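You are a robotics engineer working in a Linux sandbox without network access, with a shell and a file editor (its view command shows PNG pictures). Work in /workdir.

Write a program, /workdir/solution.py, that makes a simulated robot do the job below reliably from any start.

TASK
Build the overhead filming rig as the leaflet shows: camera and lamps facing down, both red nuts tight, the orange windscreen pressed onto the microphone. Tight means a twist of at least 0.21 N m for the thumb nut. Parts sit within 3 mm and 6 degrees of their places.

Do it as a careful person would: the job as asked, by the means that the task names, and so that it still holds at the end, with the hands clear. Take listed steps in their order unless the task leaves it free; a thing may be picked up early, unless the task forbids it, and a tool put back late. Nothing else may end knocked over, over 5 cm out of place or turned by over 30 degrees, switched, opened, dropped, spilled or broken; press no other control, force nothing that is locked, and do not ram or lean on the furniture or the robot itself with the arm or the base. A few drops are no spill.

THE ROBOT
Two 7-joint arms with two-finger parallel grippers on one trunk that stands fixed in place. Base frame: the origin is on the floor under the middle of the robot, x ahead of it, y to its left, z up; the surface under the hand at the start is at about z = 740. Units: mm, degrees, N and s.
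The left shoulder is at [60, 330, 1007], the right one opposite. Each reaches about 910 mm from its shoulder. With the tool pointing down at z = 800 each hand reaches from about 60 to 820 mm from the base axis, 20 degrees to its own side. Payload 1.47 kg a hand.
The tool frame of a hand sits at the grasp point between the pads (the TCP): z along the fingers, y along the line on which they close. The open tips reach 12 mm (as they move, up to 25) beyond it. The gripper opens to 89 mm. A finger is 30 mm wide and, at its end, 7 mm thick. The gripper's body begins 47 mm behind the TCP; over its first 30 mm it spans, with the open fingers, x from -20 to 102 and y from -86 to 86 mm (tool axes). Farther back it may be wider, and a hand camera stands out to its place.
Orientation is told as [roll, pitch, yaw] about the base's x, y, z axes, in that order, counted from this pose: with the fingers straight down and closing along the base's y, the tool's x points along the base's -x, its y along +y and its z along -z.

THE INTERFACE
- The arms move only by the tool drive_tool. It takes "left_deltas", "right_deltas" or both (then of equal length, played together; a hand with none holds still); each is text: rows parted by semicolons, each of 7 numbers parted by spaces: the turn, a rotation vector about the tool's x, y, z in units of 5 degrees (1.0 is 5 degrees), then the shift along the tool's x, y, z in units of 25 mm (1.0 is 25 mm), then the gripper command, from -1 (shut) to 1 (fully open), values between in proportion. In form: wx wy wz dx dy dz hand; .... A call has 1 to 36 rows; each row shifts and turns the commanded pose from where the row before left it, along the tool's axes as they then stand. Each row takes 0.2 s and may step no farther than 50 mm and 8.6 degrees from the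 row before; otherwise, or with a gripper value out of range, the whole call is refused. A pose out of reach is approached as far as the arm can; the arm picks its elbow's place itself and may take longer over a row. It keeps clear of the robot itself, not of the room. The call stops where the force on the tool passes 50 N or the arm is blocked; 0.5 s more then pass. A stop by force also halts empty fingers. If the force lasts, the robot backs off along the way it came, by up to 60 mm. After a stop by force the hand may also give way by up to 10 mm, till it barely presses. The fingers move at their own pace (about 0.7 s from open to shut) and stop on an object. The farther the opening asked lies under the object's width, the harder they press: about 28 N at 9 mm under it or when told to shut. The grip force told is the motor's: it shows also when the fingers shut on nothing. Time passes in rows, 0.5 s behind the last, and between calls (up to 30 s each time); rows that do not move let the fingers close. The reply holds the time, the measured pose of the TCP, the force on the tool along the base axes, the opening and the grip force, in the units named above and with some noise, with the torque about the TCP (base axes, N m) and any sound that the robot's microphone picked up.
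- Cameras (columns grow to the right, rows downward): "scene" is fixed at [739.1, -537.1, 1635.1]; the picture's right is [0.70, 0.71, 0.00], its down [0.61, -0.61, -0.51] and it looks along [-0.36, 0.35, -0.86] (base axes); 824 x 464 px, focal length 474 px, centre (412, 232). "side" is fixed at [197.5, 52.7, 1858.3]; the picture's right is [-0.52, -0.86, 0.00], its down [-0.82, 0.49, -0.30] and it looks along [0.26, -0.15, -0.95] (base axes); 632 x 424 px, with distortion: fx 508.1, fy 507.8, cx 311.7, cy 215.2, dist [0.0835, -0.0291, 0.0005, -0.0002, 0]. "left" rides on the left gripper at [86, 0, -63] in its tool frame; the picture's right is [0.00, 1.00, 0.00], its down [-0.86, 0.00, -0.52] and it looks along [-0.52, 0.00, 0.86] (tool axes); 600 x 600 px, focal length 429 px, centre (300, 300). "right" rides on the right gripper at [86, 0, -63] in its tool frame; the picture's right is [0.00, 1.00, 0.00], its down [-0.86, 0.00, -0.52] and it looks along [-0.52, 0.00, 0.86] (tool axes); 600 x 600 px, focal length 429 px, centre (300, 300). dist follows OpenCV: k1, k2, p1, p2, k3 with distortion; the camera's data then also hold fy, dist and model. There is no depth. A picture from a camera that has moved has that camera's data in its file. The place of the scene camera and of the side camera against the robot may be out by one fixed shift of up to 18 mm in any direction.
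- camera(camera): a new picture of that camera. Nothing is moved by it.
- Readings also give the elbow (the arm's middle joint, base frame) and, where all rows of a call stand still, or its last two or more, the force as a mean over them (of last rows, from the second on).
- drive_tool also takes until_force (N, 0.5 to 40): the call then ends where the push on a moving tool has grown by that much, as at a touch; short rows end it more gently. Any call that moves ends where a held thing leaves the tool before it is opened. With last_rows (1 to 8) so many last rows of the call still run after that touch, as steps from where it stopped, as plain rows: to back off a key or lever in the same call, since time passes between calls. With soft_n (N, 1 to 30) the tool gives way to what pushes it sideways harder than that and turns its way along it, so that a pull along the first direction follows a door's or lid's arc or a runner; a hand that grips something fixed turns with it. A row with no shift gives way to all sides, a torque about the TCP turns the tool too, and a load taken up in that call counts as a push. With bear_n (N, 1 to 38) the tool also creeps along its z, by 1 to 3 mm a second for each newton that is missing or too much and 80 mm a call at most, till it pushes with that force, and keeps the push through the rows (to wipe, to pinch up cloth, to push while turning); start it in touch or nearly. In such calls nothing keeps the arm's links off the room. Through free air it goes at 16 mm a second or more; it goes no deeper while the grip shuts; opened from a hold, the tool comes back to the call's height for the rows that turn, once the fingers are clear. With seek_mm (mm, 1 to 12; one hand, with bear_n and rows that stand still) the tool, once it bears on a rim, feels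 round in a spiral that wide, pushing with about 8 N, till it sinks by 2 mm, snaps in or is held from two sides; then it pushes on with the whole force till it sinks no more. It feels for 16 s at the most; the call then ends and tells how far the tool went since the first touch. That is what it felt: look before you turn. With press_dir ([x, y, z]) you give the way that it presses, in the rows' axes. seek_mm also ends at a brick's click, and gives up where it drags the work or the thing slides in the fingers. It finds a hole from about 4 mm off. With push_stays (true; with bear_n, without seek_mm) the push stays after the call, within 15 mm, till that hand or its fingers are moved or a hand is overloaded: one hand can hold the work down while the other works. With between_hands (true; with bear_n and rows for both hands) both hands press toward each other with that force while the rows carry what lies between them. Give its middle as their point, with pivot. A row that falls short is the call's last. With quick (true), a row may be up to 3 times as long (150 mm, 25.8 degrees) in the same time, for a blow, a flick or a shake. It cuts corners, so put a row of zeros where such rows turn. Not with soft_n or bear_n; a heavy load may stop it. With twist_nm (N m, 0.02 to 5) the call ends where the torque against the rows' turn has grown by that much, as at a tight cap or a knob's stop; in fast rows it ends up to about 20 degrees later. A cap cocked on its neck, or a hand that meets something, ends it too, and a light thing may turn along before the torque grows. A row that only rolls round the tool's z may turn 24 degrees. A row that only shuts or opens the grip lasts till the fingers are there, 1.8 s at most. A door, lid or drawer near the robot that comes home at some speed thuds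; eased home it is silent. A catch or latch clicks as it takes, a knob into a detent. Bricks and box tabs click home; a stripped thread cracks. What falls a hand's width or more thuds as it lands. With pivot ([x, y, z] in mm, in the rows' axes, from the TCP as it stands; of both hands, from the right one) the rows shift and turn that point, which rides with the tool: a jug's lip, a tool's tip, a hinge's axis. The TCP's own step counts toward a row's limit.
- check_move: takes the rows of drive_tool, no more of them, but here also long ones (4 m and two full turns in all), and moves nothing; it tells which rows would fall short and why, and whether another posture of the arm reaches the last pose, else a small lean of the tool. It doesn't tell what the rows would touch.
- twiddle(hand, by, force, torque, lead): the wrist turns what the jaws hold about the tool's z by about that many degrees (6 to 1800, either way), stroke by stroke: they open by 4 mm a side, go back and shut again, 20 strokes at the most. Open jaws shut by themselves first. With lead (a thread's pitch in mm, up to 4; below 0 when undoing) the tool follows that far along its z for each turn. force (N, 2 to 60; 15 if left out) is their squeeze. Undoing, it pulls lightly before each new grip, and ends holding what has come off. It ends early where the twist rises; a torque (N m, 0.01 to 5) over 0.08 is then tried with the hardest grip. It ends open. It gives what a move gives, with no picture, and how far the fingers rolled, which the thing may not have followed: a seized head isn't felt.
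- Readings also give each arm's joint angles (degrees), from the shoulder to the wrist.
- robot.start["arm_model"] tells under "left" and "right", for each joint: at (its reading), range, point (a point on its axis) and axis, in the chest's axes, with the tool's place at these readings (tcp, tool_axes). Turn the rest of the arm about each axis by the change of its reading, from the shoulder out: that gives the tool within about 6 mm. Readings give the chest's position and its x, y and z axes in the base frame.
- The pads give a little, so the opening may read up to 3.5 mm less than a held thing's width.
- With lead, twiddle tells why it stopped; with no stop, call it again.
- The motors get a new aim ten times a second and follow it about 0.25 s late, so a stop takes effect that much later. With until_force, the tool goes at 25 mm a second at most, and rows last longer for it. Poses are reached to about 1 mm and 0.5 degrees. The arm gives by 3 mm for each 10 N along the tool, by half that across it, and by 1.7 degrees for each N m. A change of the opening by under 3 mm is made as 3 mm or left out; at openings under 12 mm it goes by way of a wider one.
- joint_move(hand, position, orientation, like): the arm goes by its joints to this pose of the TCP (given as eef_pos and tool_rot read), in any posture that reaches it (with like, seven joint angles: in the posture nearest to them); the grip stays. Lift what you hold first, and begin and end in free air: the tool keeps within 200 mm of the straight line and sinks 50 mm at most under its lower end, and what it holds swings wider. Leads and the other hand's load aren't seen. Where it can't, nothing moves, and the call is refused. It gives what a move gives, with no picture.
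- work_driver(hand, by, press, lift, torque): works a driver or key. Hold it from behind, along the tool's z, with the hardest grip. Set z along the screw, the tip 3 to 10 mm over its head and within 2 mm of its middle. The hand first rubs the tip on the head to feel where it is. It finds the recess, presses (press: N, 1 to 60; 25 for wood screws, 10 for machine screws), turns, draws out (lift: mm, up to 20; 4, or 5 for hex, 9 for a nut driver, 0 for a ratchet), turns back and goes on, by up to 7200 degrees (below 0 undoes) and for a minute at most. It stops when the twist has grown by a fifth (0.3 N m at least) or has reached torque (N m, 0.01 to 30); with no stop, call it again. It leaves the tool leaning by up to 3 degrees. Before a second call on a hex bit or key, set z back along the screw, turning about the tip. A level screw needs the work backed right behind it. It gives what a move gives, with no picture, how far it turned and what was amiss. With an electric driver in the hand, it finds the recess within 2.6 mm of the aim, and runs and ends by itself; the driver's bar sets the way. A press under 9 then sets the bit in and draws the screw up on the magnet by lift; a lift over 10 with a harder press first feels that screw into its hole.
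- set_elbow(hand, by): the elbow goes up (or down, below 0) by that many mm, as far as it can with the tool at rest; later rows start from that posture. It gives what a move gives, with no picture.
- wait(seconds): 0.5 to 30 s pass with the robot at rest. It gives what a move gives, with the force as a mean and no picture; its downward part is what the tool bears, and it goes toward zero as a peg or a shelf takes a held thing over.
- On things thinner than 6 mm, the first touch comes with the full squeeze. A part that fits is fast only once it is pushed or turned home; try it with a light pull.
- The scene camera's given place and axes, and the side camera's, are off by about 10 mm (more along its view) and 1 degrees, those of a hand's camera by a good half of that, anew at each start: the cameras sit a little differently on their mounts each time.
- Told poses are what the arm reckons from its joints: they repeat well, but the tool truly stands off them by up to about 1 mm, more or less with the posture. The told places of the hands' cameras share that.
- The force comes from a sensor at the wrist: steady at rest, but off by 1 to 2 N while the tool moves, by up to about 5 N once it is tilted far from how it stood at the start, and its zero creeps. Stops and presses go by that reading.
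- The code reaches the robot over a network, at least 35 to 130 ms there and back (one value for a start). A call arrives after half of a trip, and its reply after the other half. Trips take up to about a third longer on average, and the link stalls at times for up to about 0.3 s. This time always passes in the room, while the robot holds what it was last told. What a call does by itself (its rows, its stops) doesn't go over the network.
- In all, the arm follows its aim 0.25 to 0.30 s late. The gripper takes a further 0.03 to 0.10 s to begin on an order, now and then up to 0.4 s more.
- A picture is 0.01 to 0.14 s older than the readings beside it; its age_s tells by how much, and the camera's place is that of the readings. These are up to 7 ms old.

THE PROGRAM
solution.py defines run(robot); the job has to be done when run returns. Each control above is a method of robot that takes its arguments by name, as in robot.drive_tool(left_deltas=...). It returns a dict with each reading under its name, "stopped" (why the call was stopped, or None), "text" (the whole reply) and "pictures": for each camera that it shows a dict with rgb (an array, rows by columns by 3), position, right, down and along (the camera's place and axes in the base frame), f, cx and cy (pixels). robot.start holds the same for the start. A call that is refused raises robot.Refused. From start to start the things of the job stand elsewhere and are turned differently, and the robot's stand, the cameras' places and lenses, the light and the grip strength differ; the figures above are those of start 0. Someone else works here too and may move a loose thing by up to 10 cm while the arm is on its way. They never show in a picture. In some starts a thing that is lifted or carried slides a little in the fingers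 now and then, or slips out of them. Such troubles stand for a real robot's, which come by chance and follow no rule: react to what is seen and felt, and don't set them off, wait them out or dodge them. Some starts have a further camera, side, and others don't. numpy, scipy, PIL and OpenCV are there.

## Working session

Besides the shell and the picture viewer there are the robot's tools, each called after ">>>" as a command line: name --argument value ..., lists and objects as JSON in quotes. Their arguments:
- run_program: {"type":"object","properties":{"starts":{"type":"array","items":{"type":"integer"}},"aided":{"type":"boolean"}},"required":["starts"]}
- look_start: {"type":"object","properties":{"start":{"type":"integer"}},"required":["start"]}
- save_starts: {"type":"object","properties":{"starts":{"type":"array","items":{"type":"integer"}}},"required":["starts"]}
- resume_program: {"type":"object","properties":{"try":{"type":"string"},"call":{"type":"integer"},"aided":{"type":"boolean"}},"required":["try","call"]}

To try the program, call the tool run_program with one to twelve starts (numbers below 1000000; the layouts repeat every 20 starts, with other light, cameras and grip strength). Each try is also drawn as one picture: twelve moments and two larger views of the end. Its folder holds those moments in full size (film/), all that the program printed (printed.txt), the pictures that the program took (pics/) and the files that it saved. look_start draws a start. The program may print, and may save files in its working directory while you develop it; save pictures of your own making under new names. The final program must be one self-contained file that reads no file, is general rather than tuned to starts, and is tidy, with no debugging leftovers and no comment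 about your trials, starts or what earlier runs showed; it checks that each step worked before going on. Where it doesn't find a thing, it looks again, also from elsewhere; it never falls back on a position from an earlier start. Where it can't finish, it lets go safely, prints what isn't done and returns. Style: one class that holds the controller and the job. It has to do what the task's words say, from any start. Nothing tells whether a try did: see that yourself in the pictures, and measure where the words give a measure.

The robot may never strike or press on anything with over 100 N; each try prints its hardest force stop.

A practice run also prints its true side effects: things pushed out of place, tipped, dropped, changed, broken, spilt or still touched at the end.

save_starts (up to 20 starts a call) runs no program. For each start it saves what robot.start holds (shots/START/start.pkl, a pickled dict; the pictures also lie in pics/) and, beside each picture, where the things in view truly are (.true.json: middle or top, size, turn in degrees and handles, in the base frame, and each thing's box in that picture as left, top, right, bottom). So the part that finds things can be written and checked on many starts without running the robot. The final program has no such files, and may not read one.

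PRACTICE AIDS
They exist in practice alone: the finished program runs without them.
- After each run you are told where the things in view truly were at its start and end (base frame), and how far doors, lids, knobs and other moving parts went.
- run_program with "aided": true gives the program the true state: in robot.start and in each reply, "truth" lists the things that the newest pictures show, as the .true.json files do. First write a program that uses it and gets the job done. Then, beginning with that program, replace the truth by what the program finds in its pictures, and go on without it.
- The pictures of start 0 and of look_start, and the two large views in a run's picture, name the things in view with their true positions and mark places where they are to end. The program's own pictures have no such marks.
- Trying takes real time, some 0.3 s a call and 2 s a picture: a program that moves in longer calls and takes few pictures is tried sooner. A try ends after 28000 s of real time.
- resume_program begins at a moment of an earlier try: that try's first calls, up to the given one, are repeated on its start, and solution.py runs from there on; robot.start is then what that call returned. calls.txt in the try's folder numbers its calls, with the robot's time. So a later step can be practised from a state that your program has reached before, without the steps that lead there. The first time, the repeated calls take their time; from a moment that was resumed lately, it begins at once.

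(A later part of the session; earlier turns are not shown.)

```bash
cd /workdir; sed -n 1,420p src/c_job.py
```

```text
# ---------------------------------------------------------------- the job

STOCK = {
    "left": {"frame tray": 1, "bridge": 1, "post": 2, "microphone": 1, "windscreen": 1, "nut": 2},
    "right": {"camera tray": 1, "recorder": 1, "diffuser": 2, "lamp": 2, "camera": 1, "battery": 1},
}
PARTS = {kind: count for stock in STOCK.values() for kind, count in stock.items() if not kind.endswith("tray")}
HOLDERS = {"post": [(85, 110, 4), (20, 110, 4)], "microphone": [(85, 20, 4)]}

# Ways to hold a part: the hand's turn about the part's z, the width there, the fingertips' least height.
GRIPS = {
    "microphone": [(0, 12, 64.5)],
    "recorder": [(0, 20, 22), (90, 60, 22)],
    "windscreen": [(0, 28, 4)],
    "post": [(0, 20, 127)],
    "bridge": [(90, 69, 9), (0, 49, 9)],
    "nut": [(0, 28, 2)],
    "diffuser": [(0, 42, 17)],
    "lamp": [(0, 40, 19)],
    "camera": [(0, 21, 31.5), (90, 43, 31.5)],
    "battery": [(0, 12, 14), (90, 34, 14)],
}

# How deep a part goes into its seat, and the push that takes it home.
FITS = {
    "microphone": (24, 12), "recorder": (16, 12), "windscreen": (17, 20), "post": (32, 12), "bridge": (18, 12),
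    "nut": (10, 5), "diffuser": (16, 12), "lamp": (16, 12), "camera": (13, 12), "battery": (12, 12),
}
PITCH = 1.25
THREAD = 7.5
TWIST = 0.33


class Setback(Exception):
    """A step went wrong in a way that a new attempt may mend."""


def hold(turn, width, lowest, tilt):
    """The tool's pose on an upright part, leaning by tilt about the line on which the fingers close."""
    slope = np.sin(np.radians(tilt))
    aside = min(8.0, 16 * slope)
    tips = tool_pose((0, 0, lowest + (15 - aside) * slope), (0, tilt, turn))
    return Record(pose=tips @ pose((aside, 0, -finger_reach(width))), width=width, opening=width + 12, tilt=tilt)


def pinch(part, turn, tilt, attitude, scene=()):
    """The firmest hold at this turn and tilt that takes a part where it rests and sets it down in attitude, or None."""
    axes = tool_pose((0, 0, 0), (0, tilt, turn))
    ups = [(place @ axes)[2, :3] for place in (part.pose, attitude)]
    if any(x < -0.75 or abs(y) > 0.45 or z > -0.37 for x, y, z in ups):
        return None
    points, middle = apply(inverse(axes), skin(part.shape.solids, 1.5)), apply(inverse(axes), part.shape.middle)
    tips = middle + list(itertools.product(np.arange(-42, 43, 1.5), [0], np.arange(-30, 42, 1.5)))
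    for up in ups:
        tips = tips[tips @ up - np.abs(up) @ (15, 25, 0) > (points @ up).min() + 1]
    points, holds = points[points[:, 1] > 0], []
    for tip in tips:
        (x, y, _), depth = np.abs(points - tip).T, tip[2] - points[:, 2]
        half = y[(x < 16.5) & (depth > -1.5)].max(initial=0)
        patch = points[(x < 14.5) & (depth > 0.5) & (depth < 25) & (y > half - 0.1)] * [1, 0, 1]
        length = np.linalg.norm(np.ptp(patch, axis=0)) if len(patch) else 0
        if length >= 4.5 and 2 * half < OPEN - 12:
            cost = 12 / min(length, 18) + np.linalg.norm(patch.mean(0) - middle) / 25
            holds += [Record(pose=axes @ pose(tip - finger_reach(2 * half) * UP), width=2 * half,
                             opening=2 * half + play, cost=cost + 1 - play / 12) for play in (12, 6)]
    for grasp in sorted(holds, key=lambda option: option.cost):
        fingers = apply(part.pose @ grasp.pose, skin(finger_solids(grasp.opening), 6.0))
        if (room(fingers, scene).min() > 0.5 and room(fingers + 3 * UP, scene).min() > 2
                and distance(body_solids(grasp.width), apply(inverse(grasp.pose), part.shape.surface)).min() > 5):
            return grasp
    return None


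def headroom(model, place, grasp):
    """How far the hand rises from a hold to be clear of the part."""
    fingers = apply(place @ grasp.pose, skin(finger_solids(grasp.width), 30.0))
    return max(45, apply(place, model.surface)[:, 2].max() - fingers[:, 2].min() + 15)


def seat_pose(seat):
    """Where a part belongs: at an offset on one base, or midway between two."""
    if len(seat.bases) == 1:
        return seat.bases[0].pose @ pose(seat.offset)
    first, second = (apply(base.pose, seat.offset) for base in seat.bases)
    return pose((first + second) / 2, (0, 0, np.degrees(np.arctan2(*(second - first)[1::-1]))))


def vantage(eye, target, turn, mount):
    """The tool pose that puts the camera at eye, looking at target."""
    along = unit(target - eye)
    down = unit(np.cross(along, pose(rpy=(0, 0, turn))[:3, 1]))
    camera = pose(eye)
    camera[:3, :3] = np.c_[np.cross(down, along), down, along]
    return camera @ inverse(mount)


class RigBuilder:
    """Moves one hand at a time, keeps a model of the scene and fits the parts in the leaflet's order."""

    def __init__(self, robot):
        self.robot, self.reading = robot, robot.start
        self.arms = {hand: self.describe_arm(hand) for hand in HANDS}
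        self.arm = self.arms["left"]
        self.scene = []
        self.plate = None
        self.held = None
        self.last_seen = np.array([500.0, 0.0, TABLE])

    def describe_arm(self, hand):
        start = self.robot.start
        model = start["arm_model"][hand]
        chest, tool = pose(start["chest position"]), pose(model["tcp"])
        tool[:3, :3] = Rotation.from_matrix(np.transpose(model["tool_axes"])).as_matrix()
        aim = tool_pose(start[f"{hand}_eef_pos"], start[f"{hand}_tool_rot"])
        return Record(hand=hand, side=SIDE[hand], chest=chest, tool=tool, at=np.array(model["at"]),
                      points=np.array(model["point"]), axes=unit(np.array(model["axis"])),
                      shoulder=apply(chest, model["point"][0]), aim=aim, opening=OPEN, grey=np.ones(3),
                      mount=pose(apply(inverse(aim), start["pictures"][hand]["position"]), CAMERA_TURN),
                      rest=tool_pose((370, 400 * SIDE[hand], 1120), (0, 0, 180)))

    # ------------------------------------------------------------ moving

    def call(self, control, **arguments):
        reply = getattr(self.robot, control)(**arguments)
        self.reading = {**self.reading, **reply}
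        if self.held and abs(self.sensed("gripper_width") - self.held.grasp.width) > 4:
            raise Setback(f"the {self.held.kind} slipped in the fingers")
        return reply.get("stopped")

    def sensed(self, name):
        return self.reading[f"{self.arm.hand}_{name}"]

    def tool(self):
        return tool_pose(self.sensed("eef_pos"), self.sensed("tool_rot"))

    def drive(self, path, **options):
        """Plays tool poses as rows, and tells why that stopped, if it did."""
        arm = self.arm
        for first in range(0, len(path), 36):
            rows = []
            for goal in path[first:first + 36]:
                step = inverse(arm.aim) @ goal
                turn = Rotation.from_matrix(step[:3, :3]).as_rotvec(degrees=True)
                rows.append(" ".join(f"{x:.5f}" for x in (*turn / 5, *step[:3, 3] / 25, 2 * arm.opening / OPEN - 1)))
                arm.aim = goal
            stopped = self.call("drive_tool", **{f"{arm.hand}_deltas": "; ".join(rows)}, **options)
            if stopped or options.keys() & {"soft_n", "bear_n"}:
                arm.aim = self.tool()
            if stopped:
                return stopped
        return None

    def move(self, goal, stride=20.0, **options):
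        return self.drive(straight(self.arm.aim, goal, stride), **options)

    def rise(self, height, **options):
        return self.move(shifted(self.arm.aim, height * UP), 12.0, **options)

    def align(self, goal):
        """Comes down to goal in short steps, each making up for the error left by the one before."""
        for height in (6.0, 3.0, 0.0):
            self.arm.aim = self.tool()
            path = straight(self.arm.aim, shifted(goal, height * UP), 12.0, 3.0)
            if self.drive(path + path[-1:] * 2, until_force=10):
                return

    def set_fingers(self, opening):
        self.arm.opening = float(np.clip(opening, 0, OPEN))
        self.drive([self.arm.aim])
        if opening:
            self.arm.aim = self.tool()

    def jump(self, goal):
        """Goes by the joints, which also puts the elbow on top."""
        arm = self.arm
        joints = postures(arm, [arm.aim, goal])[0]
        try:
            stopped = self.call("joint_move", hand=arm.hand, position=goal[:3, 3].tolist(),
                                orientation=tool_angles(goal).tolist(), like=joints[1].tolist())
            arm.aim = self.tool() if stopped else goal
        except self.robot.Refused:
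            stopped = self.drive(sweep(arm, joints))
        if stopped:
            raise Setback("the hand was stopped on its way")

    def clearance(self, arm, tools, opening, load=None, ignored=None):
        """For each tool pose, the room left round the forearm, the hand and the points of its load."""
        scene = [thing for thing in self.scene if thing is not ignored and thing is not self.held]
        joints = linkage(arm, postures(arm, tools)[0])[0]
        clouds = [(np.linspace(joints[:, 3], joints[:, 5], 12, axis=1), 60.0)]
        for cloud, margin in ((skin(finger_solids(opening), 6.0), 0), (skin(body_solids(opening), 14.0), 5), (load, 0)):
            if cloud is not None:
                clouds.append((np.array([apply(tool, cloud) for tool in tools]), margin))
        gaps = []
        for points, margin in clouds:
            gap = room(points.reshape(-1, 3), scene, 40.0 + margin).reshape(len(tools), -1)
            gaps.append(np.minimum(gap, points[..., 2] - TABLE).min(1) - margin)
        return np.min(gaps, 0)

    def ways_out(self, tool):
        """Joint waypoints that lift the hand from a pose and draw the arm in, each with its effort."""
        joints, strain = postures(self.arm, [shifted(tool, rise * UP) for rise in (0, 50, 110, 190, 280)])
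        ways = []
        for level, lifted in enumerate(joints):
            if level == 0 or np.isfinite(strain[level]):
                tucked = np.array([lifted[0], -30, 0, 105, 0, 80, lifted[6]])
                for tuck in (0, 1, 2):
                    way = [joints[0]] + [lifted] * (level > 0) + [lifted + 0.4 * tuck * (tucked - lifted)] * (tuck > 0)
                    ways.append((level + 1.6 * tuck, way))
        return ways

    def route(self, goal):
        """Waypoints of the least roundabout way to goal that keeps well clear of the scene."""
        arm, best = self.arm, (np.inf, None)
        load = apply(self.held.in_hand, self.held.shape.surface[::3]) if self.held else None
        opening = self.sensed("gripper_width")
        ends = np.array([arm.aim, goal])
        at_ends = self.clearance(arm, ends, opening, load)
        pairs = itertools.product(self.ways_out(arm.aim), self.ways_out(goal))
        for (_, out), (_, back) in sorted(pairs, key=lambda pair: pair[0][0] + pair[1][0]):
            path = sweep(arm, out + back[::-1])
            from_ends = np.linalg.norm(path[:, None, :3, 3] - ends[:, :3, 3], axis=2)
            wanted = np.minimum((at_ends - 3 + 0.15 * np.maximum(from_ends - 40, 0)).min(1), 30)
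            shortfall = (wanted - self.clearance(arm, path, opening, load)).max()
            if shortfall < best[0]:
                best = shortfall, out[1:] + back[::-1]
            if shortfall <= 0:
                break
        if best[0] > 15:
            raise Setback("no clear way leads there")
        return list(linkage(arm, np.array(best[1]))[2][:-1]) + [goal]

    def travel(self, goal):
        for waypoint in self.route(goal):
            self.jump(waypoint)

    def park(self):
        if np.linalg.norm((self.arm.aim - self.arm.rest)[:3, 3]) > 5:
            self.travel(self.arm.rest)

    def use(self, hand):
        if hand != self.arm.hand:
            self.park()
            self.arm = self.arms[hand]

    # ------------------------------------------------------------ looking

    def look(self):
        arm = self.arm
        self.call("wait", seconds=0.5)
        self.call("camera", camera=arm.hand)
        picture = self.reading["pictures"][arm.hand]
        axes = np.transpose([picture["right"], picture["down"], picture["along"]])
        tool = pose(self.sensed("eef_pos"))
        tool[:3, :3] = Rotation.from_matrix(axes).as_matrix() @ pose(rpy=CAMERA_TURN)[:3, :3].T
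        image = cv2.GaussianBlur(np.asarray(picture["rgb"], np.float32), (0, 0), 0.7)
        return Record(image=image, field=edge_field(image), tool=tool, camera=tool @ arm.mount,
                      focal=picture["f"], centre=np.array([picture["cx"], picture["cy"]]) - 0.5,
                      width=self.sensed("gripper_width"), grey=arm.grey)

    def look_at(self, target, eye, turn=0.0):
        """A picture of target from eye, or from as near to it as the arm comes with ease."""
        arm, eye, target = self.arm, np.array(eye, float), np.array(target, float)
        out = unit((eye - arm.shoulder) * [1, 1, 0])
        eyes = eye + [shift * out + rise * UP for shift in range(-300, 250, 30) for rise in (0, -40, -80, 60, 140)]
        bearing = np.degrees(np.arctan2(out[1], out[0]))
        tools = [vantage(point, target, bearing + 180 + turn, arm.mount) for point in eyes]
        cost = postures(arm, tools)[1] + np.linalg.norm(eyes - eye, axis=1) / 200
        for thing in self.scene:
            local = inverse(thing.pose)
            cost += 0.7 * hidden(thing.shape.solids, apply(local, target + 25 * UP), apply(local, eyes), 5.0)
        cost[self.clearance(arm, tools, arm.opening) < 25] = np.inf
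        if not np.isfinite(cost.min()):
            raise Setback("no place to look from is in reach")
        self.travel(tools[cost.argmin()])
        return self.look()

    def pictures(self, centre, sights):
        """Pictures for pairs of a target and an eye, given from centre, as far as the arm gets there."""
        views = []
        for target, eye in sights:
            with contextlib.suppress(Setback):
                views.append(self.look_at(centre + target, centre + eye))
        return views if len(views) > 1 else []

    def others(self, thing):
        return [other for other in self.scene if other is not thing]

    def relocate(self, thing, place):
        """Gives a thing a new pose, and with it all that is fitted on it."""
        for rider in self.scene:
            if rider.base is thing:
                self.relocate(rider, place @ inverse(thing.pose) @ rider.pose)
        thing.pose = place

    def track(self, thing, views):
        """Updates a thing's pose from pictures; False if they do not show it about there."""
        others, frame = self.others(thing), pose(thing.pose[:3, 3])
        tipping = {"plate": 0.0, "bridge": 2.0}.get(thing.kind, 0.7)
        spread = np.array([2, 2, 0.7, tipping, tipping, 2.0 * bool(thing.shape.period or lean(thing.pose) > 20)])
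        trials = [make(thing.kind, thing.pose), make(thing.kind, thing.pose)]
        settle(trials[1], views, others, 1.5 * spread, frame)
        for trial in trials:
            refine(trial, views, others, spread, frame)
        scores = [support(trial, views, others) for trial in trials]
        if max(scores) < 0.8 * thing.shape.proof:
            return False
        self.relocate(thing, trials[int(scores[1] > scores[0] + 0.03)].pose)
        return True

    def find_plate(self, view, centre, radius):
        """The plate as it shows in a picture, even through a camera that sits well off its given place."""
        plates = [make("plate", place) for rise in (0, 16, 32)
                  for place in candidates(SHAPES["plate"], [view], TABLE + rise, centre, radius, 1)]
        for plate in plates:
            refine(plate, [view], [], [10, 10, 15, 1.5, 1.5, 3], plate.pose, (10, 7, 5, 5, 3, 2, 1.5))
        plate = max(plates, key=lambda trial: support(trial, [view], []))
        return plate if support(plate, [view], []) > 0.7 else None

    def search_plate(self):
        for x, y in ((530, 20), (480, 170), (480, -130), (640, 20)):
            view = self.look_at((x + 20, y, TABLE), (x, y + 20, 1230))
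            plate = self.find_plate(view, np.array([x, y, TABLE]), 220)
            if plate:
                return pose((*plate.pose[:2, 3], TABLE + 16), (0, 0, heading(plate.pose)))
        raise Setback("the plate is not in sight")

    def calibrate(self, height):
        """Finds how the hand's camera sits, from the plate's printed frame and the fingers."""
        arm, centre = self.arm, apply(self.plate.pose, (0, 15, 0))
        out = unit((centre - arm.shoulder) * [1, 1, 0])
        across = np.cross(UP, out)
        stripes = []
        for offset, turn in ((-30 * out + 50 * across, -75), (110 * out, 0), (-30 * out - 50 * across, 75)):
            view = self.look_at(centre, centre + offset + height * UP, turn)
            plate = self.find_plate(view, centre, 50)
            if not plate:
                raise Setback("the plate is no longer where it was")
            edges = seen_edges(view, plate, [])
            stripes.append(sighting(view, plate.pose, edges[edges[:, 6] > 0], 1.5))
        views = [sight.view for sight in stripes]
        mount, place, _ = hand_eye(stripes, [], arm.mount, plate.pose)
        mount = mount_by_fingers(views, pose(mount[:3, 3], CAMERA_TURN))
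        for reach in (6, 3, 2):
            fingers = []
            for view in views:
                view.camera, edges = view.tool @ mount, finger_edges(view.width)
                fingers.append(sighting(view, view.tool, np.c_[edges, np.zeros(len(edges))], reach))
            mount, place, miss = hand_eye(stripes, fingers, mount, place)
        if miss > 0.5 or sum(len(sight.points) for sight in fingers) < 60:
            raise Setback("the pictures of the plate disagree")
        arm.mount, self.plate.pose = mount, place
        field = apply(place, line((-80, 50, 0), (80, 50, 0))[:, :3])
        arm.grey = np.median(lookup(views[0].image, project(views[0], field)), 0) + 1

    def look_around(self, centre):
        side = self.arm.side
        return self.pictures(centre * [1, 1, 0] + TABLE * UP, [
            ((-60, 0, 0), (-110, 0, 460)), ((-10, 30 * side, 0), (-20, 80 * side, 460)),
            ((70, 0, 0), (110, -70 * side, 460))])

    def rough_poses(self, kind, views, centre):
        if kind == "bridge":
            return bridge_poses(views)
        if kind.endswith("tray"):
            return candidates(SHAPES[kind], views, TABLE, centre, 220, 2)
        trays = [thing for thing in self.scene if thing.kind == "frame tray"]
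        held_upright = [tray.pose @ pose(holder) for tray in trays for holder in HOLDERS.get(kind, [])]
        return held_upright + candidates(SHAPES[kind], views, TABLE + 4, centre, 240, 6)

    def spot(self, kind, count, views, centre):
        """Adds up to count upright things of a kind to the scene, the best confirmed first."""
        spread = np.array([8.0, 6, 7, 10, 4, 3]) if kind == "bridge" else STANDING
        trials = [fitted(kind, place, views, self.scene, spread) for place in self.rough_poses(kind, views, centre)]
        ranked = sorted(((support(trial, views, self.scene), trial) for trial in trials), key=lambda entry: -entry[0])
        for score, thing in ranked:
            if count and score > thing.shape.proof and believable(thing, views, self.scene):
                self.scene.append(thing)
                count -= 1

    def missing(self, stock):
        have = [thing.kind for thing in self.scene]
        return {kind: count - have.count(kind) for kind, count in stock.items() if count > have.count(kind)}

    def take_stock(self):
        """Finds the tray on this hand's side of the plate, and the parts on and around it."""
        side, stock = self.arm.side, STOCK[self.arm.hand]
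        corners = apply(self.plate.pose, [(x, y, 0) for x in (-150, 150) for y in (-100, 100)])
        centre = np.array([510, side * ((side * corners[:, 1]).max() + 170), TABLE])
        for offset in ((0, 0, 0), (30, 50 * side, 0), (-30, -30 * side, 0)):
            views = self.look_around(centre + offset)
            if not views:
                continue
            for kind, count in self.missing(stock).items():
                self.spot(kind, count, views, centre)
                centre = next((thing.pose[:3, 3] for thing in self.scene if thing.kind == next(iter(stock))), centre)
            if side < 0 and self.missing({"leaflet": 1}):
                self.scene += leaflet(views, self.scene)
            if not self.missing(stock):
                return

    def survey(self):
        for hand in HANDS:
            self.arm = self.arms[hand]
            self.rise(max(1120 - self.arm.aim[2, 3], 0))
        for hand in reversed(HANDS):
            self.arm = self.arms[hand]
            self.jump(self.arm.rest)
        self.plate = make("plate", self.search_plate())
        self.scene.append(self.plate)
        for hand in HANDS:
            self.use(hand)
            for height in (340, 310, 380):
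                with contextlib.suppress(Setback):
                    self.calibrate(height)
                    break
                self.plate.pose = self.search_plate()
            else:
                raise Setback(f"the {hand} camera could not be calibrated")
            self.take_stock()
```

```bash
cd /workdir; sed -n 420,810p src/c_job.py
```

```text
            self.take_stock()

    def lose(self, part):
        self.scene, self.last_seen = self.others(part), middle_of(part)

    def face(self, place):
        """Changes hands if place lies well on the other side, and opens the fingers out of the camera's way."""
        if self.arm.side * place[1] < -80:
            self.use(HANDS[self.arm.side > 0])
        self.set_fingers(OPEN)

    def examine(self, kind, spot, guesses=()):
        """Looks at a spot closely from four sides, and adds the part to the scene if it lies there."""
        self.face(spot)
        reach = 190 + 1.6 * np.linalg.norm(SHAPES[kind].half)
        eyes = [apply(spin(turn), (0.57 * reach, 0, 0.82 * reach)) for turn in (0, 90, 180, 270)]
        views = self.pictures(spot, [(15 * UP, eye) for eye in eyes])
        part = views and stray_part(kind, views, self.scene, spot, guesses)
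        if part:
            self.scene.append(part)
        return bool(part)

    def search(self, kind, home):
        """Looks for a part in its seat, round where it was last seen, then all over the table."""
        by_seat = kind != "bridge" and np.linalg.norm((home[:3, 3] - self.last_seen)[:2]) < 30
        if by_seat and self.examine(kind, home[:3, 3], [shifted(home, height * UP) for height in (0, 6, 12)]):
            return True
        places = [np.array([x, y, TABLE]) for x in (420, 700) for y in (-380, -130, 130, 380)]
        places.sort(key=lambda place: np.linalg.norm((place - self.last_seen)[:2]))
        for place in [self.last_seen] + places:
            self.face(place)
            views = self.look_around(place)
            if views and kind == "bridge":
                self.spot(kind, 1, views, place)
            elif views:
                any(self.examine(kind, spot) for spot in stray_spots(SHAPES[kind], views, self.scene, place, 3))
            if kind not in self.missing(PARTS):
                return True
        return False

    # ------------------------------------------------------------ choosing holds

    def effort(self, arm, part, places, grasp, lift=0.0):
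        """For poses of a part, how hard an arm finds it to hold it there and to rise: infinite if it cannot."""
        tools, lift = np.array(places) @ grasp.pose, max(lift, headroom(part.shape, places[0], grasp))
        slant = np.abs(tools[:, 2, 1])
        cost = postures(arm, tools)[1] + postures(arm, shifted(tools, lift * UP))[1]
        cost += np.where(slant < 0.5, 8 * slant, np.inf)
        for height, wanted in ((3, 4), (lift / 2, 12), (lift, 15)):
            fit = np.isfinite(cost)
            if fit.any():
                gap = self.clearance(arm, shifted(tools[fit], height * UP), grasp.opening, ignored=part)
                cost[fit] += np.where(gap < 2, np.inf, np.maximum(1 - gap / wanted, 0) ** 2)
        return cost

    def handiest(self, part, place, grasp, lift=0.0):
        """Of the poses that leave a part as it is at place, the one that suits the working arm best."""
        places = alike(part.shape, place)
        return places[self.effort(self.arm, part, places, grasp, lift).argmin()]

    def plan(self, part, home):
        """The hand and the hold with which the part can be both taken and fitted, or None."""
        least, best = np.inf, None
        for tilt in (0, 8, 16, 23, 30, 37, 44):
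            for arm, grip in itertools.product(self.arms.values(), GRIPS[part.kind]):
                grasp = hold(*grip, tilt)
                cost = tilt / 25 + (part.kind not in STOCK[arm.hand]) + 0.3 * GRIPS[part.kind].index(grip)
                for place, lift in ((part.pose, 0), (home, FITS[part.kind][0] + 25)):
                    if cost < least:
                        cost += self.effort(arm, part, alike(part.shape, place), grasp, lift).min()
                if part.kind == "nut" and cost < least:
                    cost += 40 / len(self.stroke(arm, part, home, grasp))
                if cost < least:
                    least, best = cost, Record(hand=arm.hand, grasp=grasp)
        return best

    def free_places(self, part, attitude):
        """Poses of the part, resting in this attitude and facing any way, on the barest spots of trays and plate."""
        model, others = part.shape, self.others(part)
        plane = ground(table_plane(TABLE + 60), others)
        bare = room((plane + 4 * UP).reshape(-1, 3), others).reshape(plane.shape[:2]) > 3.5
        bare &= np.abs(plane[..., 2] - TABLE - 10) < 9.5
        space = 3 * cv2.distanceTransform(bare.astype(np.uint8), cv2.DIST_L2, 5)
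        places = []
        while len(places) < 200 and space.max() > 28:
            spot = plane[np.unravel_index(space.argmax(), space.shape)]
            space[np.linalg.norm(plane - spot, axis=2) < 60] = 0
            places += [resting(model, spin(yaw) @ attitude, spot) for yaw in range(0, 360, 20)]
        return [place for place in places if room(apply(place, model.surface) + 4 * UP, others).min() > 3]

    def plan_move(self, part, attitude, onward):
        """A hand, a hold and a free place that bring a part into this attitude, ready for the onward hold."""
        places = self.free_places(part, attitude)
        if not places or not onward:
            return None
        later = np.min([self.effort(arm, part, places, onward) for arm in self.arms.values()], 0)
        least, best = np.inf, None
        for turn, tilt in itertools.product(range(0, 360, 90), np.arange(-180, 180, 7.5)):
            grasp = pinch(part, turn, tilt, attitude, self.others(part))
            for arm in self.arms.values() if grasp else ():
                cost = later + grasp.cost + self.effort(arm, part, alike(part.shape, part.pose), grasp).min()
                if cost.min() < least:
                    cost[cost < least] += self.effort(arm, part, np.array(places)[cost < least], grasp)
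                if cost.min() < least:
                    least, best = cost.min(), Record(hand=arm.hand, grasp=grasp, place=places[cost.argmin()])
        return best

    def plan_righting(self, part):
        """The move that stands a part on a free place, or else lays it down so that the next move can."""
        model, upright = part.shape, np.eye(4)
        part.pose = spun_towards(model, part.pose, np.degrees(np.arctan2(-part.pose[2, 1], -part.pose[2, 0])))
        move = self.plan_move(part, upright, hold(*GRIPS[part.kind][0], 0))
        for turn in range(0, 360, 90) if model.period == 180 else (0,):
            lying = pose(rpy=(0, 90, 0)) @ spin(-turn)
            move = move or self.plan_move(part, lying, pinch(make(part.kind, lying), turn, -30, upright))
        if not move:
            raise Setback(f"no hand can take the {part.kind} where it lies")
        return move

    # ------------------------------------------------------------ handling parts

    def grip(self, part, grasp):
        """Comes down round a part, after a close look at it, and shuts the fingers."""
        part.pose = self.handiest(part, part.pose, grasp)
        lift = headroom(part.shape, part.pose, grasp)
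        self.set_fingers(grasp.opening)
        self.travel(shifted(part.pose @ grasp.pose, lift * UP))
        if not self.track(part, [self.look()]):
            self.lose(part)
            raise Setback(f"the {part.kind} is no longer where it was")
        goal = part.pose @ grasp.pose
        self.move(shifted(goal, (lift - 10) * UP))
        met = self.move(shifted(goal, 6 * UP), 5.0, until_force=8)
        if not met:
            self.align(goal)
            self.set_fingers(0)
        if met or abs(self.sensed("gripper_width") - grasp.width) > 3.5:
            self.set_fingers(max(grasp.opening, self.sensed("gripper_width") + 5))
            self.rise(lift)
            self.lose(part)
            raise Setback(f"the fingers missed the {part.kind}")
        part.in_hand = part.as_taken = inverse(grasp.pose)
        self.held, part.grasp, part.origin = part, Record(**vars(grasp)), part.pose

    def pick(self, part, grasp):
        self.grip(part, grasp)
        clear = middle_of(part)[2] + 40
        self.rise(40)
        self.check_hold(self.look())
        if middle_of(part)[2] < clear - 4:
            self.rise(clear - middle_of(part)[2])

    def check_hold(self, view):
        """Measures how the part sits between the fingers."""
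        part = self.held
        part.pose = held_pose(part.kind, view.tool @ part.as_taken, view.tool @ part.in_hand, view, self.others(part))
        part.in_hand = inverse(view.tool) @ part.pose
        part.grasp.pose = inverse(part.in_hand)

    def release(self):
        part, self.held = self.held, None
        part.pose = self.tool() @ part.in_hand
        self.set_fingers(part.grasp.opening)
        self.rise(headroom(part.shape, part.pose, part.grasp))

    def lower(self, depth):
        """Lowers the held part till it touches, and lets go."""
        self.move(shifted(self.arm.aim, -depth * UP), 2.0, until_force=5)
        self.release()

    def put(self, place):
        """Sets the held part down at place."""
        part = self.held
        self.travel(shifted(place @ part.grasp.pose, 45 * UP))
        self.check_hold(self.look())
        self.move(shifted(place @ part.grasp.pose, 35 * UP))
        self.align(shifted(place @ part.grasp.pose, 4 * UP))
        self.lower(14)

    def right(self, part):
        """Moves a part that no hand can fit as it lies, and looks how it has come to rest."""
        move = self.plan_righting(part)
        self.use(move.hand)
        self.pick(part, move.grasp)
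        self.put(move.place)
        self.lose(part)
        self.examine(part.kind, ground(self.last_seen[None], self.scene)[0], [part.pose])

    def recover(self):
        """After a setback: puts back what the fingers still hold, or notes it as lost and frees them."""
        part, self.held = self.held, None
        self.call("wait", seconds=1.0)
        self.arm.aim, width = self.tool(), self.sensed("gripper_width")
        if part and width > 5:
            self.held, part.grasp.width, part.grasp.opening = part, width, width + 12
            self.put(part.origin)
        elif self.arm.opening == 0:
            self.set_fingers(width + 12)
            self.rise(45, until_force=15)
            if part:
                part.pose = shifted(self.tool() @ part.in_hand, -45 * UP)
                self.lose(part)

    # ------------------------------------------------------------ fitting parts

    def bring(self, seat):
        """Carries the held part over its seat, measures both, and gives the part's pose when home."""
        part, lift = self.held, FITS[self.held.kind][0] + 28
        turn = inverse(seat_pose(seat)) @ self.handiest(part, seat_pose(seat), part.grasp, lift)
        home = seat_pose(seat) @ turn @ part.grasp.pose
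        self.travel(shifted(home, lift * UP - 25 * unit(home[:3, 0] * [1, 1, 0])))
        view = self.look()
        self.check_hold(view)
        if not self.track(self.plate, [view]):
            self.relocate(self.plate, self.search_plate())
            raise Setback("the plate is no longer where it was")
        for base in seat.bases:
            if base is not self.plate:
                self.track(base, [view])
        return seat_pose(seat) @ turn

    def shortfall(self, goal):
        """How far the held part stands above where it should stop."""
        return (self.tool() @ self.held.in_hand)[2, 3] - goal[2, 3] - THREAD * (self.held.kind == "nut")

    def insert(self, seat):
        """Puts the held part into its seat, feeling round for it if it lands on the rim."""
        part = self.held
        depth, push = FITS[part.kind]
        entered = 2 if part.kind == "nut" else depth - 7
        for reach in (4, 6, 8):
            goal = self.bring(seat)
            home = goal @ part.grasp.pose
            self.align(shifted(home, (depth + 3) * UP))
            self.move(shifted(home, -12 * UP), 3.0, until_force=push, soft_n=3)
            if not -4 < self.shortfall(goal) <= 2:
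                self.check_hold(self.look())
            if self.shortfall(goal) > min(entered, 4):
                self.drive([self.arm.aim] * 8, bear_n=max(push, 9), seek_mm=reach, press_dir=(-home[2, :3]).tolist())
            if -9 < self.shortfall(goal) <= entered:
                return
            self.rise(depth + 28 - self.shortfall(goal), soft_n=5)
        raise Setback(f"the {part.kind} does not go into its seat")

    def stroke(self, arm, nut, place, grasp):
        """The run of clockwise turns round a nut, in degrees, that the arm passes with ease."""
        turns = np.arange(0, 360, 8)
        tools = [place @ spin(-turn) @ grasp.pose for turn in turns]
        easy = (postures(arm, tools)[1] < 1.2) & (self.clearance(arm, tools, grasp.width + 10, ignored=nut) > 1)
        runs = itertools.groupby(zip(np.r_[turns - 360, turns], np.tile(easy, 2)), key=lambda entry: entry[1])
        runs = [[turn for turn, _ in run] for good, run in runs if good]
        return max(runs, key=lambda run: (0 in run, len(run)), default=[0])

    def tighten(self, seat):
        """Screws the held nut down stroke by stroke, until two slow turns in a row meet the full twist."""
        nut, self.held = self.held, None
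        place, floor = self.tool() @ nut.in_hand, seat_pose(seat)[2, 3]
        nut.pose, grasp = pose(place[:3, 3], (0, 0, heading(place))), hold(*GRIPS["nut"][0], nut.grasp.tilt)
        turns = np.array(self.stroke(self.arm, nut, nut.pose, grasp))

        def at(turn):
            return nut.pose @ spin(-turn) @ grasp.pose

        self.drive([nut.pose @ spin(-turn) @ inverse(nut.pose) @ self.arm.aim for turn in turns[turns > 0]],
                   twist_nm=0.15)
        turned, pace, stops, twist = max(turns[-1], 0), 8 if grasp.tilt else 24, 0, TWIST
        for _ in range(int(4500 / max(np.ptp(turns), 60))):
            self.set_fingers(grasp.width + 10)
            nut.pose[2, 3] = max(place[2, 3] - PITCH * turned / 360, floor)
            now = wrap(-heading(inverse(nut.pose) @ self.arm.aim @ inverse(grasp.pose)) - turns.mean()) + turns.mean()
            back = np.linspace(now, turns[0], int(abs(now - turns[0]) / pace) + 2)
            self.drive(straight(self.arm.aim, at(now), 20.0) + [at(turn) for turn in back[1:]])
            if np.linalg.norm((self.tool() - self.arm.aim)[:3, 3]) > 1.0:
                self.arm.aim = self.tool()
                self.move(at(turns[0]))
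            self.set_fingers(0)
            if abs(self.sensed("gripper_width") - grasp.width) > 3.5:
                raise Setback("the fingers missed the nut on its stud")
            ahead = np.arange(turns[0], turns[-1] + 1, 2 if stops else pace)[1:37]
            stopped = self.drive([at(turn) for turn in ahead], twist_nm=twist if stops else 0.15)
            turned += 0 if stopped else ahead[-1] - turns[0]
            twist = max(twist - 0.02, 0.25) if stops and not stopped else twist
            stops = stops + 1 if stopped else 0
            if stops == 3:
                nut.in_hand, nut.grasp, self.held = inverse(grasp.pose), grasp, nut
                return
        raise Setback("the nut does not get tight")

    def height_in_seat(self, part, seat):
        """Looks how far a released part stands above its seat."""
        view, others, home = self.look(), self.others(part), seat_pose(seat)
        home = spun_towards(part.shape, home, heading(inverse(home) @ part.pose))
        trials = [make(part.kind, shifted(home, height * UP)) for height in (0, 2, 5, 9)]
        spread = np.array([0.6, 0.6, 2, 0.5, 0.5, 1 if part.shape.period else 0])
        for trial in trials:
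            settle(trial, [view], others, spread, home)
            refine(trial, [view], others, spread, home)
        scores = [support(trial, [view], others) - 0.02 * rank for rank, trial in enumerate(trials)]
        if max(scores) < 0.7 * part.shape.proof:
            self.lose(part)
            raise Setback(f"the {part.kind} did not stay in its seat")
        part.pose = trials[np.argmax(scores)].pose
        return part.pose[2, 3] - home[2, 3]

    def advance(self, part, seat):
        """Rights a part, or fits it, or presses it home if it is in its seat already; True once it is home."""
        home, (depth, push) = seat_pose(seat), FITS[part.kind]
        *aside, above = (part.pose - home)[:3, 3]
        seated = np.hypot(*aside) < 4 and abs(above) < depth and apart(part.shape, home, part.pose) < 10
        plan = self.plan(part, home)
        if not plan and seated:
            raise Setback(f"no hand reaches the {part.kind} in its seat")
        if not plan:
            self.right(part)
            return False
        self.use(plan.hand)
        if seated:
            self.grip(part, plan.grasp)
            self.move(shifted(self.arm.aim, -(depth + 6) * UP), 3.0, until_force=push + 6, soft_n=3)
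            seat.presses += 1
        else:
            self.pick(part, plan.grasp)
            self.insert(seat)
        if part.kind == "nut":
            self.tighten(seat)
        self.release()
        return self.height_in_seat(part, seat) < (4.0 if part.kind == "nut" else 2.0) + 0.7 * seat.presses

    def fit(self, kind, bases, offset):
        """Fits a part of this kind at an offset on its bases, whatever befalls it on the way."""
        seat, upset = Record(bases=bases, offset=offset, presses=0), False
        for _ in range(12):
            try:
                if upset:
                    self.recover()
                    upset = False
                if kind in self.missing(PARTS) and not self.search(kind, seat_pose(seat)):
                    break
                loose = [thing for thing in self.scene if thing.kind == kind and thing.base is None]
                part = min(loose, key=lambda thing: np.linalg.norm((thing.pose - seat_pose(seat))[:3, 3]))
                if self.advance(part, seat):
                    part.base = bases[0]
                    return part
            except (Setback, self.robot.Refused) as setback:
                print(f"Trying again, as {setback}.")
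                upset = True
        raise Setback(f"the {kind} could not be {'found' if kind in self.missing(PARTS) else 'fitted'}")

    def far_first(self, base, offsets):
        return sorted(offsets, key=lambda offset: -apply(base.pose, offset)[0])

    def build(self):
        plate = self.plate
        microphone = self.fit("microphone", [plate], (100, -70, 0))
        self.fit("recorder", [plate], (-95, -70, 0))
        self.fit("windscreen", [microphone], (0, 0, 63))
        posts = [self.fit("post", [plate], at) for at in self.far_first(plate, [(125, 25, 0), (-125, 25, 0)])]
        bridge = self.fit("bridge", posts, (0, 0, 160))
        for at in self.far_first(bridge, [(125, 0, 8), (-125, 0, 8)]):
            self.fit("nut", [bridge], at)
        diffusers = [self.fit("diffuser", [bridge], at) for at in self.far_first(bridge, [(70, 0, -8), (-70, 0, -8)])]
        for diffuser in diffusers:
            self.fit("lamp", [diffuser], (0, 0, 9))
        camera = self.fit("camera", [bridge], (0, 0, -4))
        self.fit("battery", [camera], (0, 0, 30))

    def withdraw(self):
        """Sets down whatever is still held and takes the hand out of the way."""
        for step in (self.recover, lambda: self.held and self.lower(self.arm.aim[2, 3] - TABLE), self.park):
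            with contextlib.suppress(Setback, self.robot.Refused):
                step()

    def work(self):
        try:
            self.survey()
            self.build()
            print("The rig is built.")
        except (Setback, self.robot.Refused) as setback:
            done = [thing.kind for thing in self.scene if thing.base]
            left = [f"{count - done.count(kind)} x {kind}" for kind, count in PARTS.items() if count > done.count(kind)]
            print(f"Stopped, as {setback}. Not fitted: {', '.join(left)}.")
        finally:
            self.withdraw()


def run(robot):
    RigBuilder(robot).work()
```

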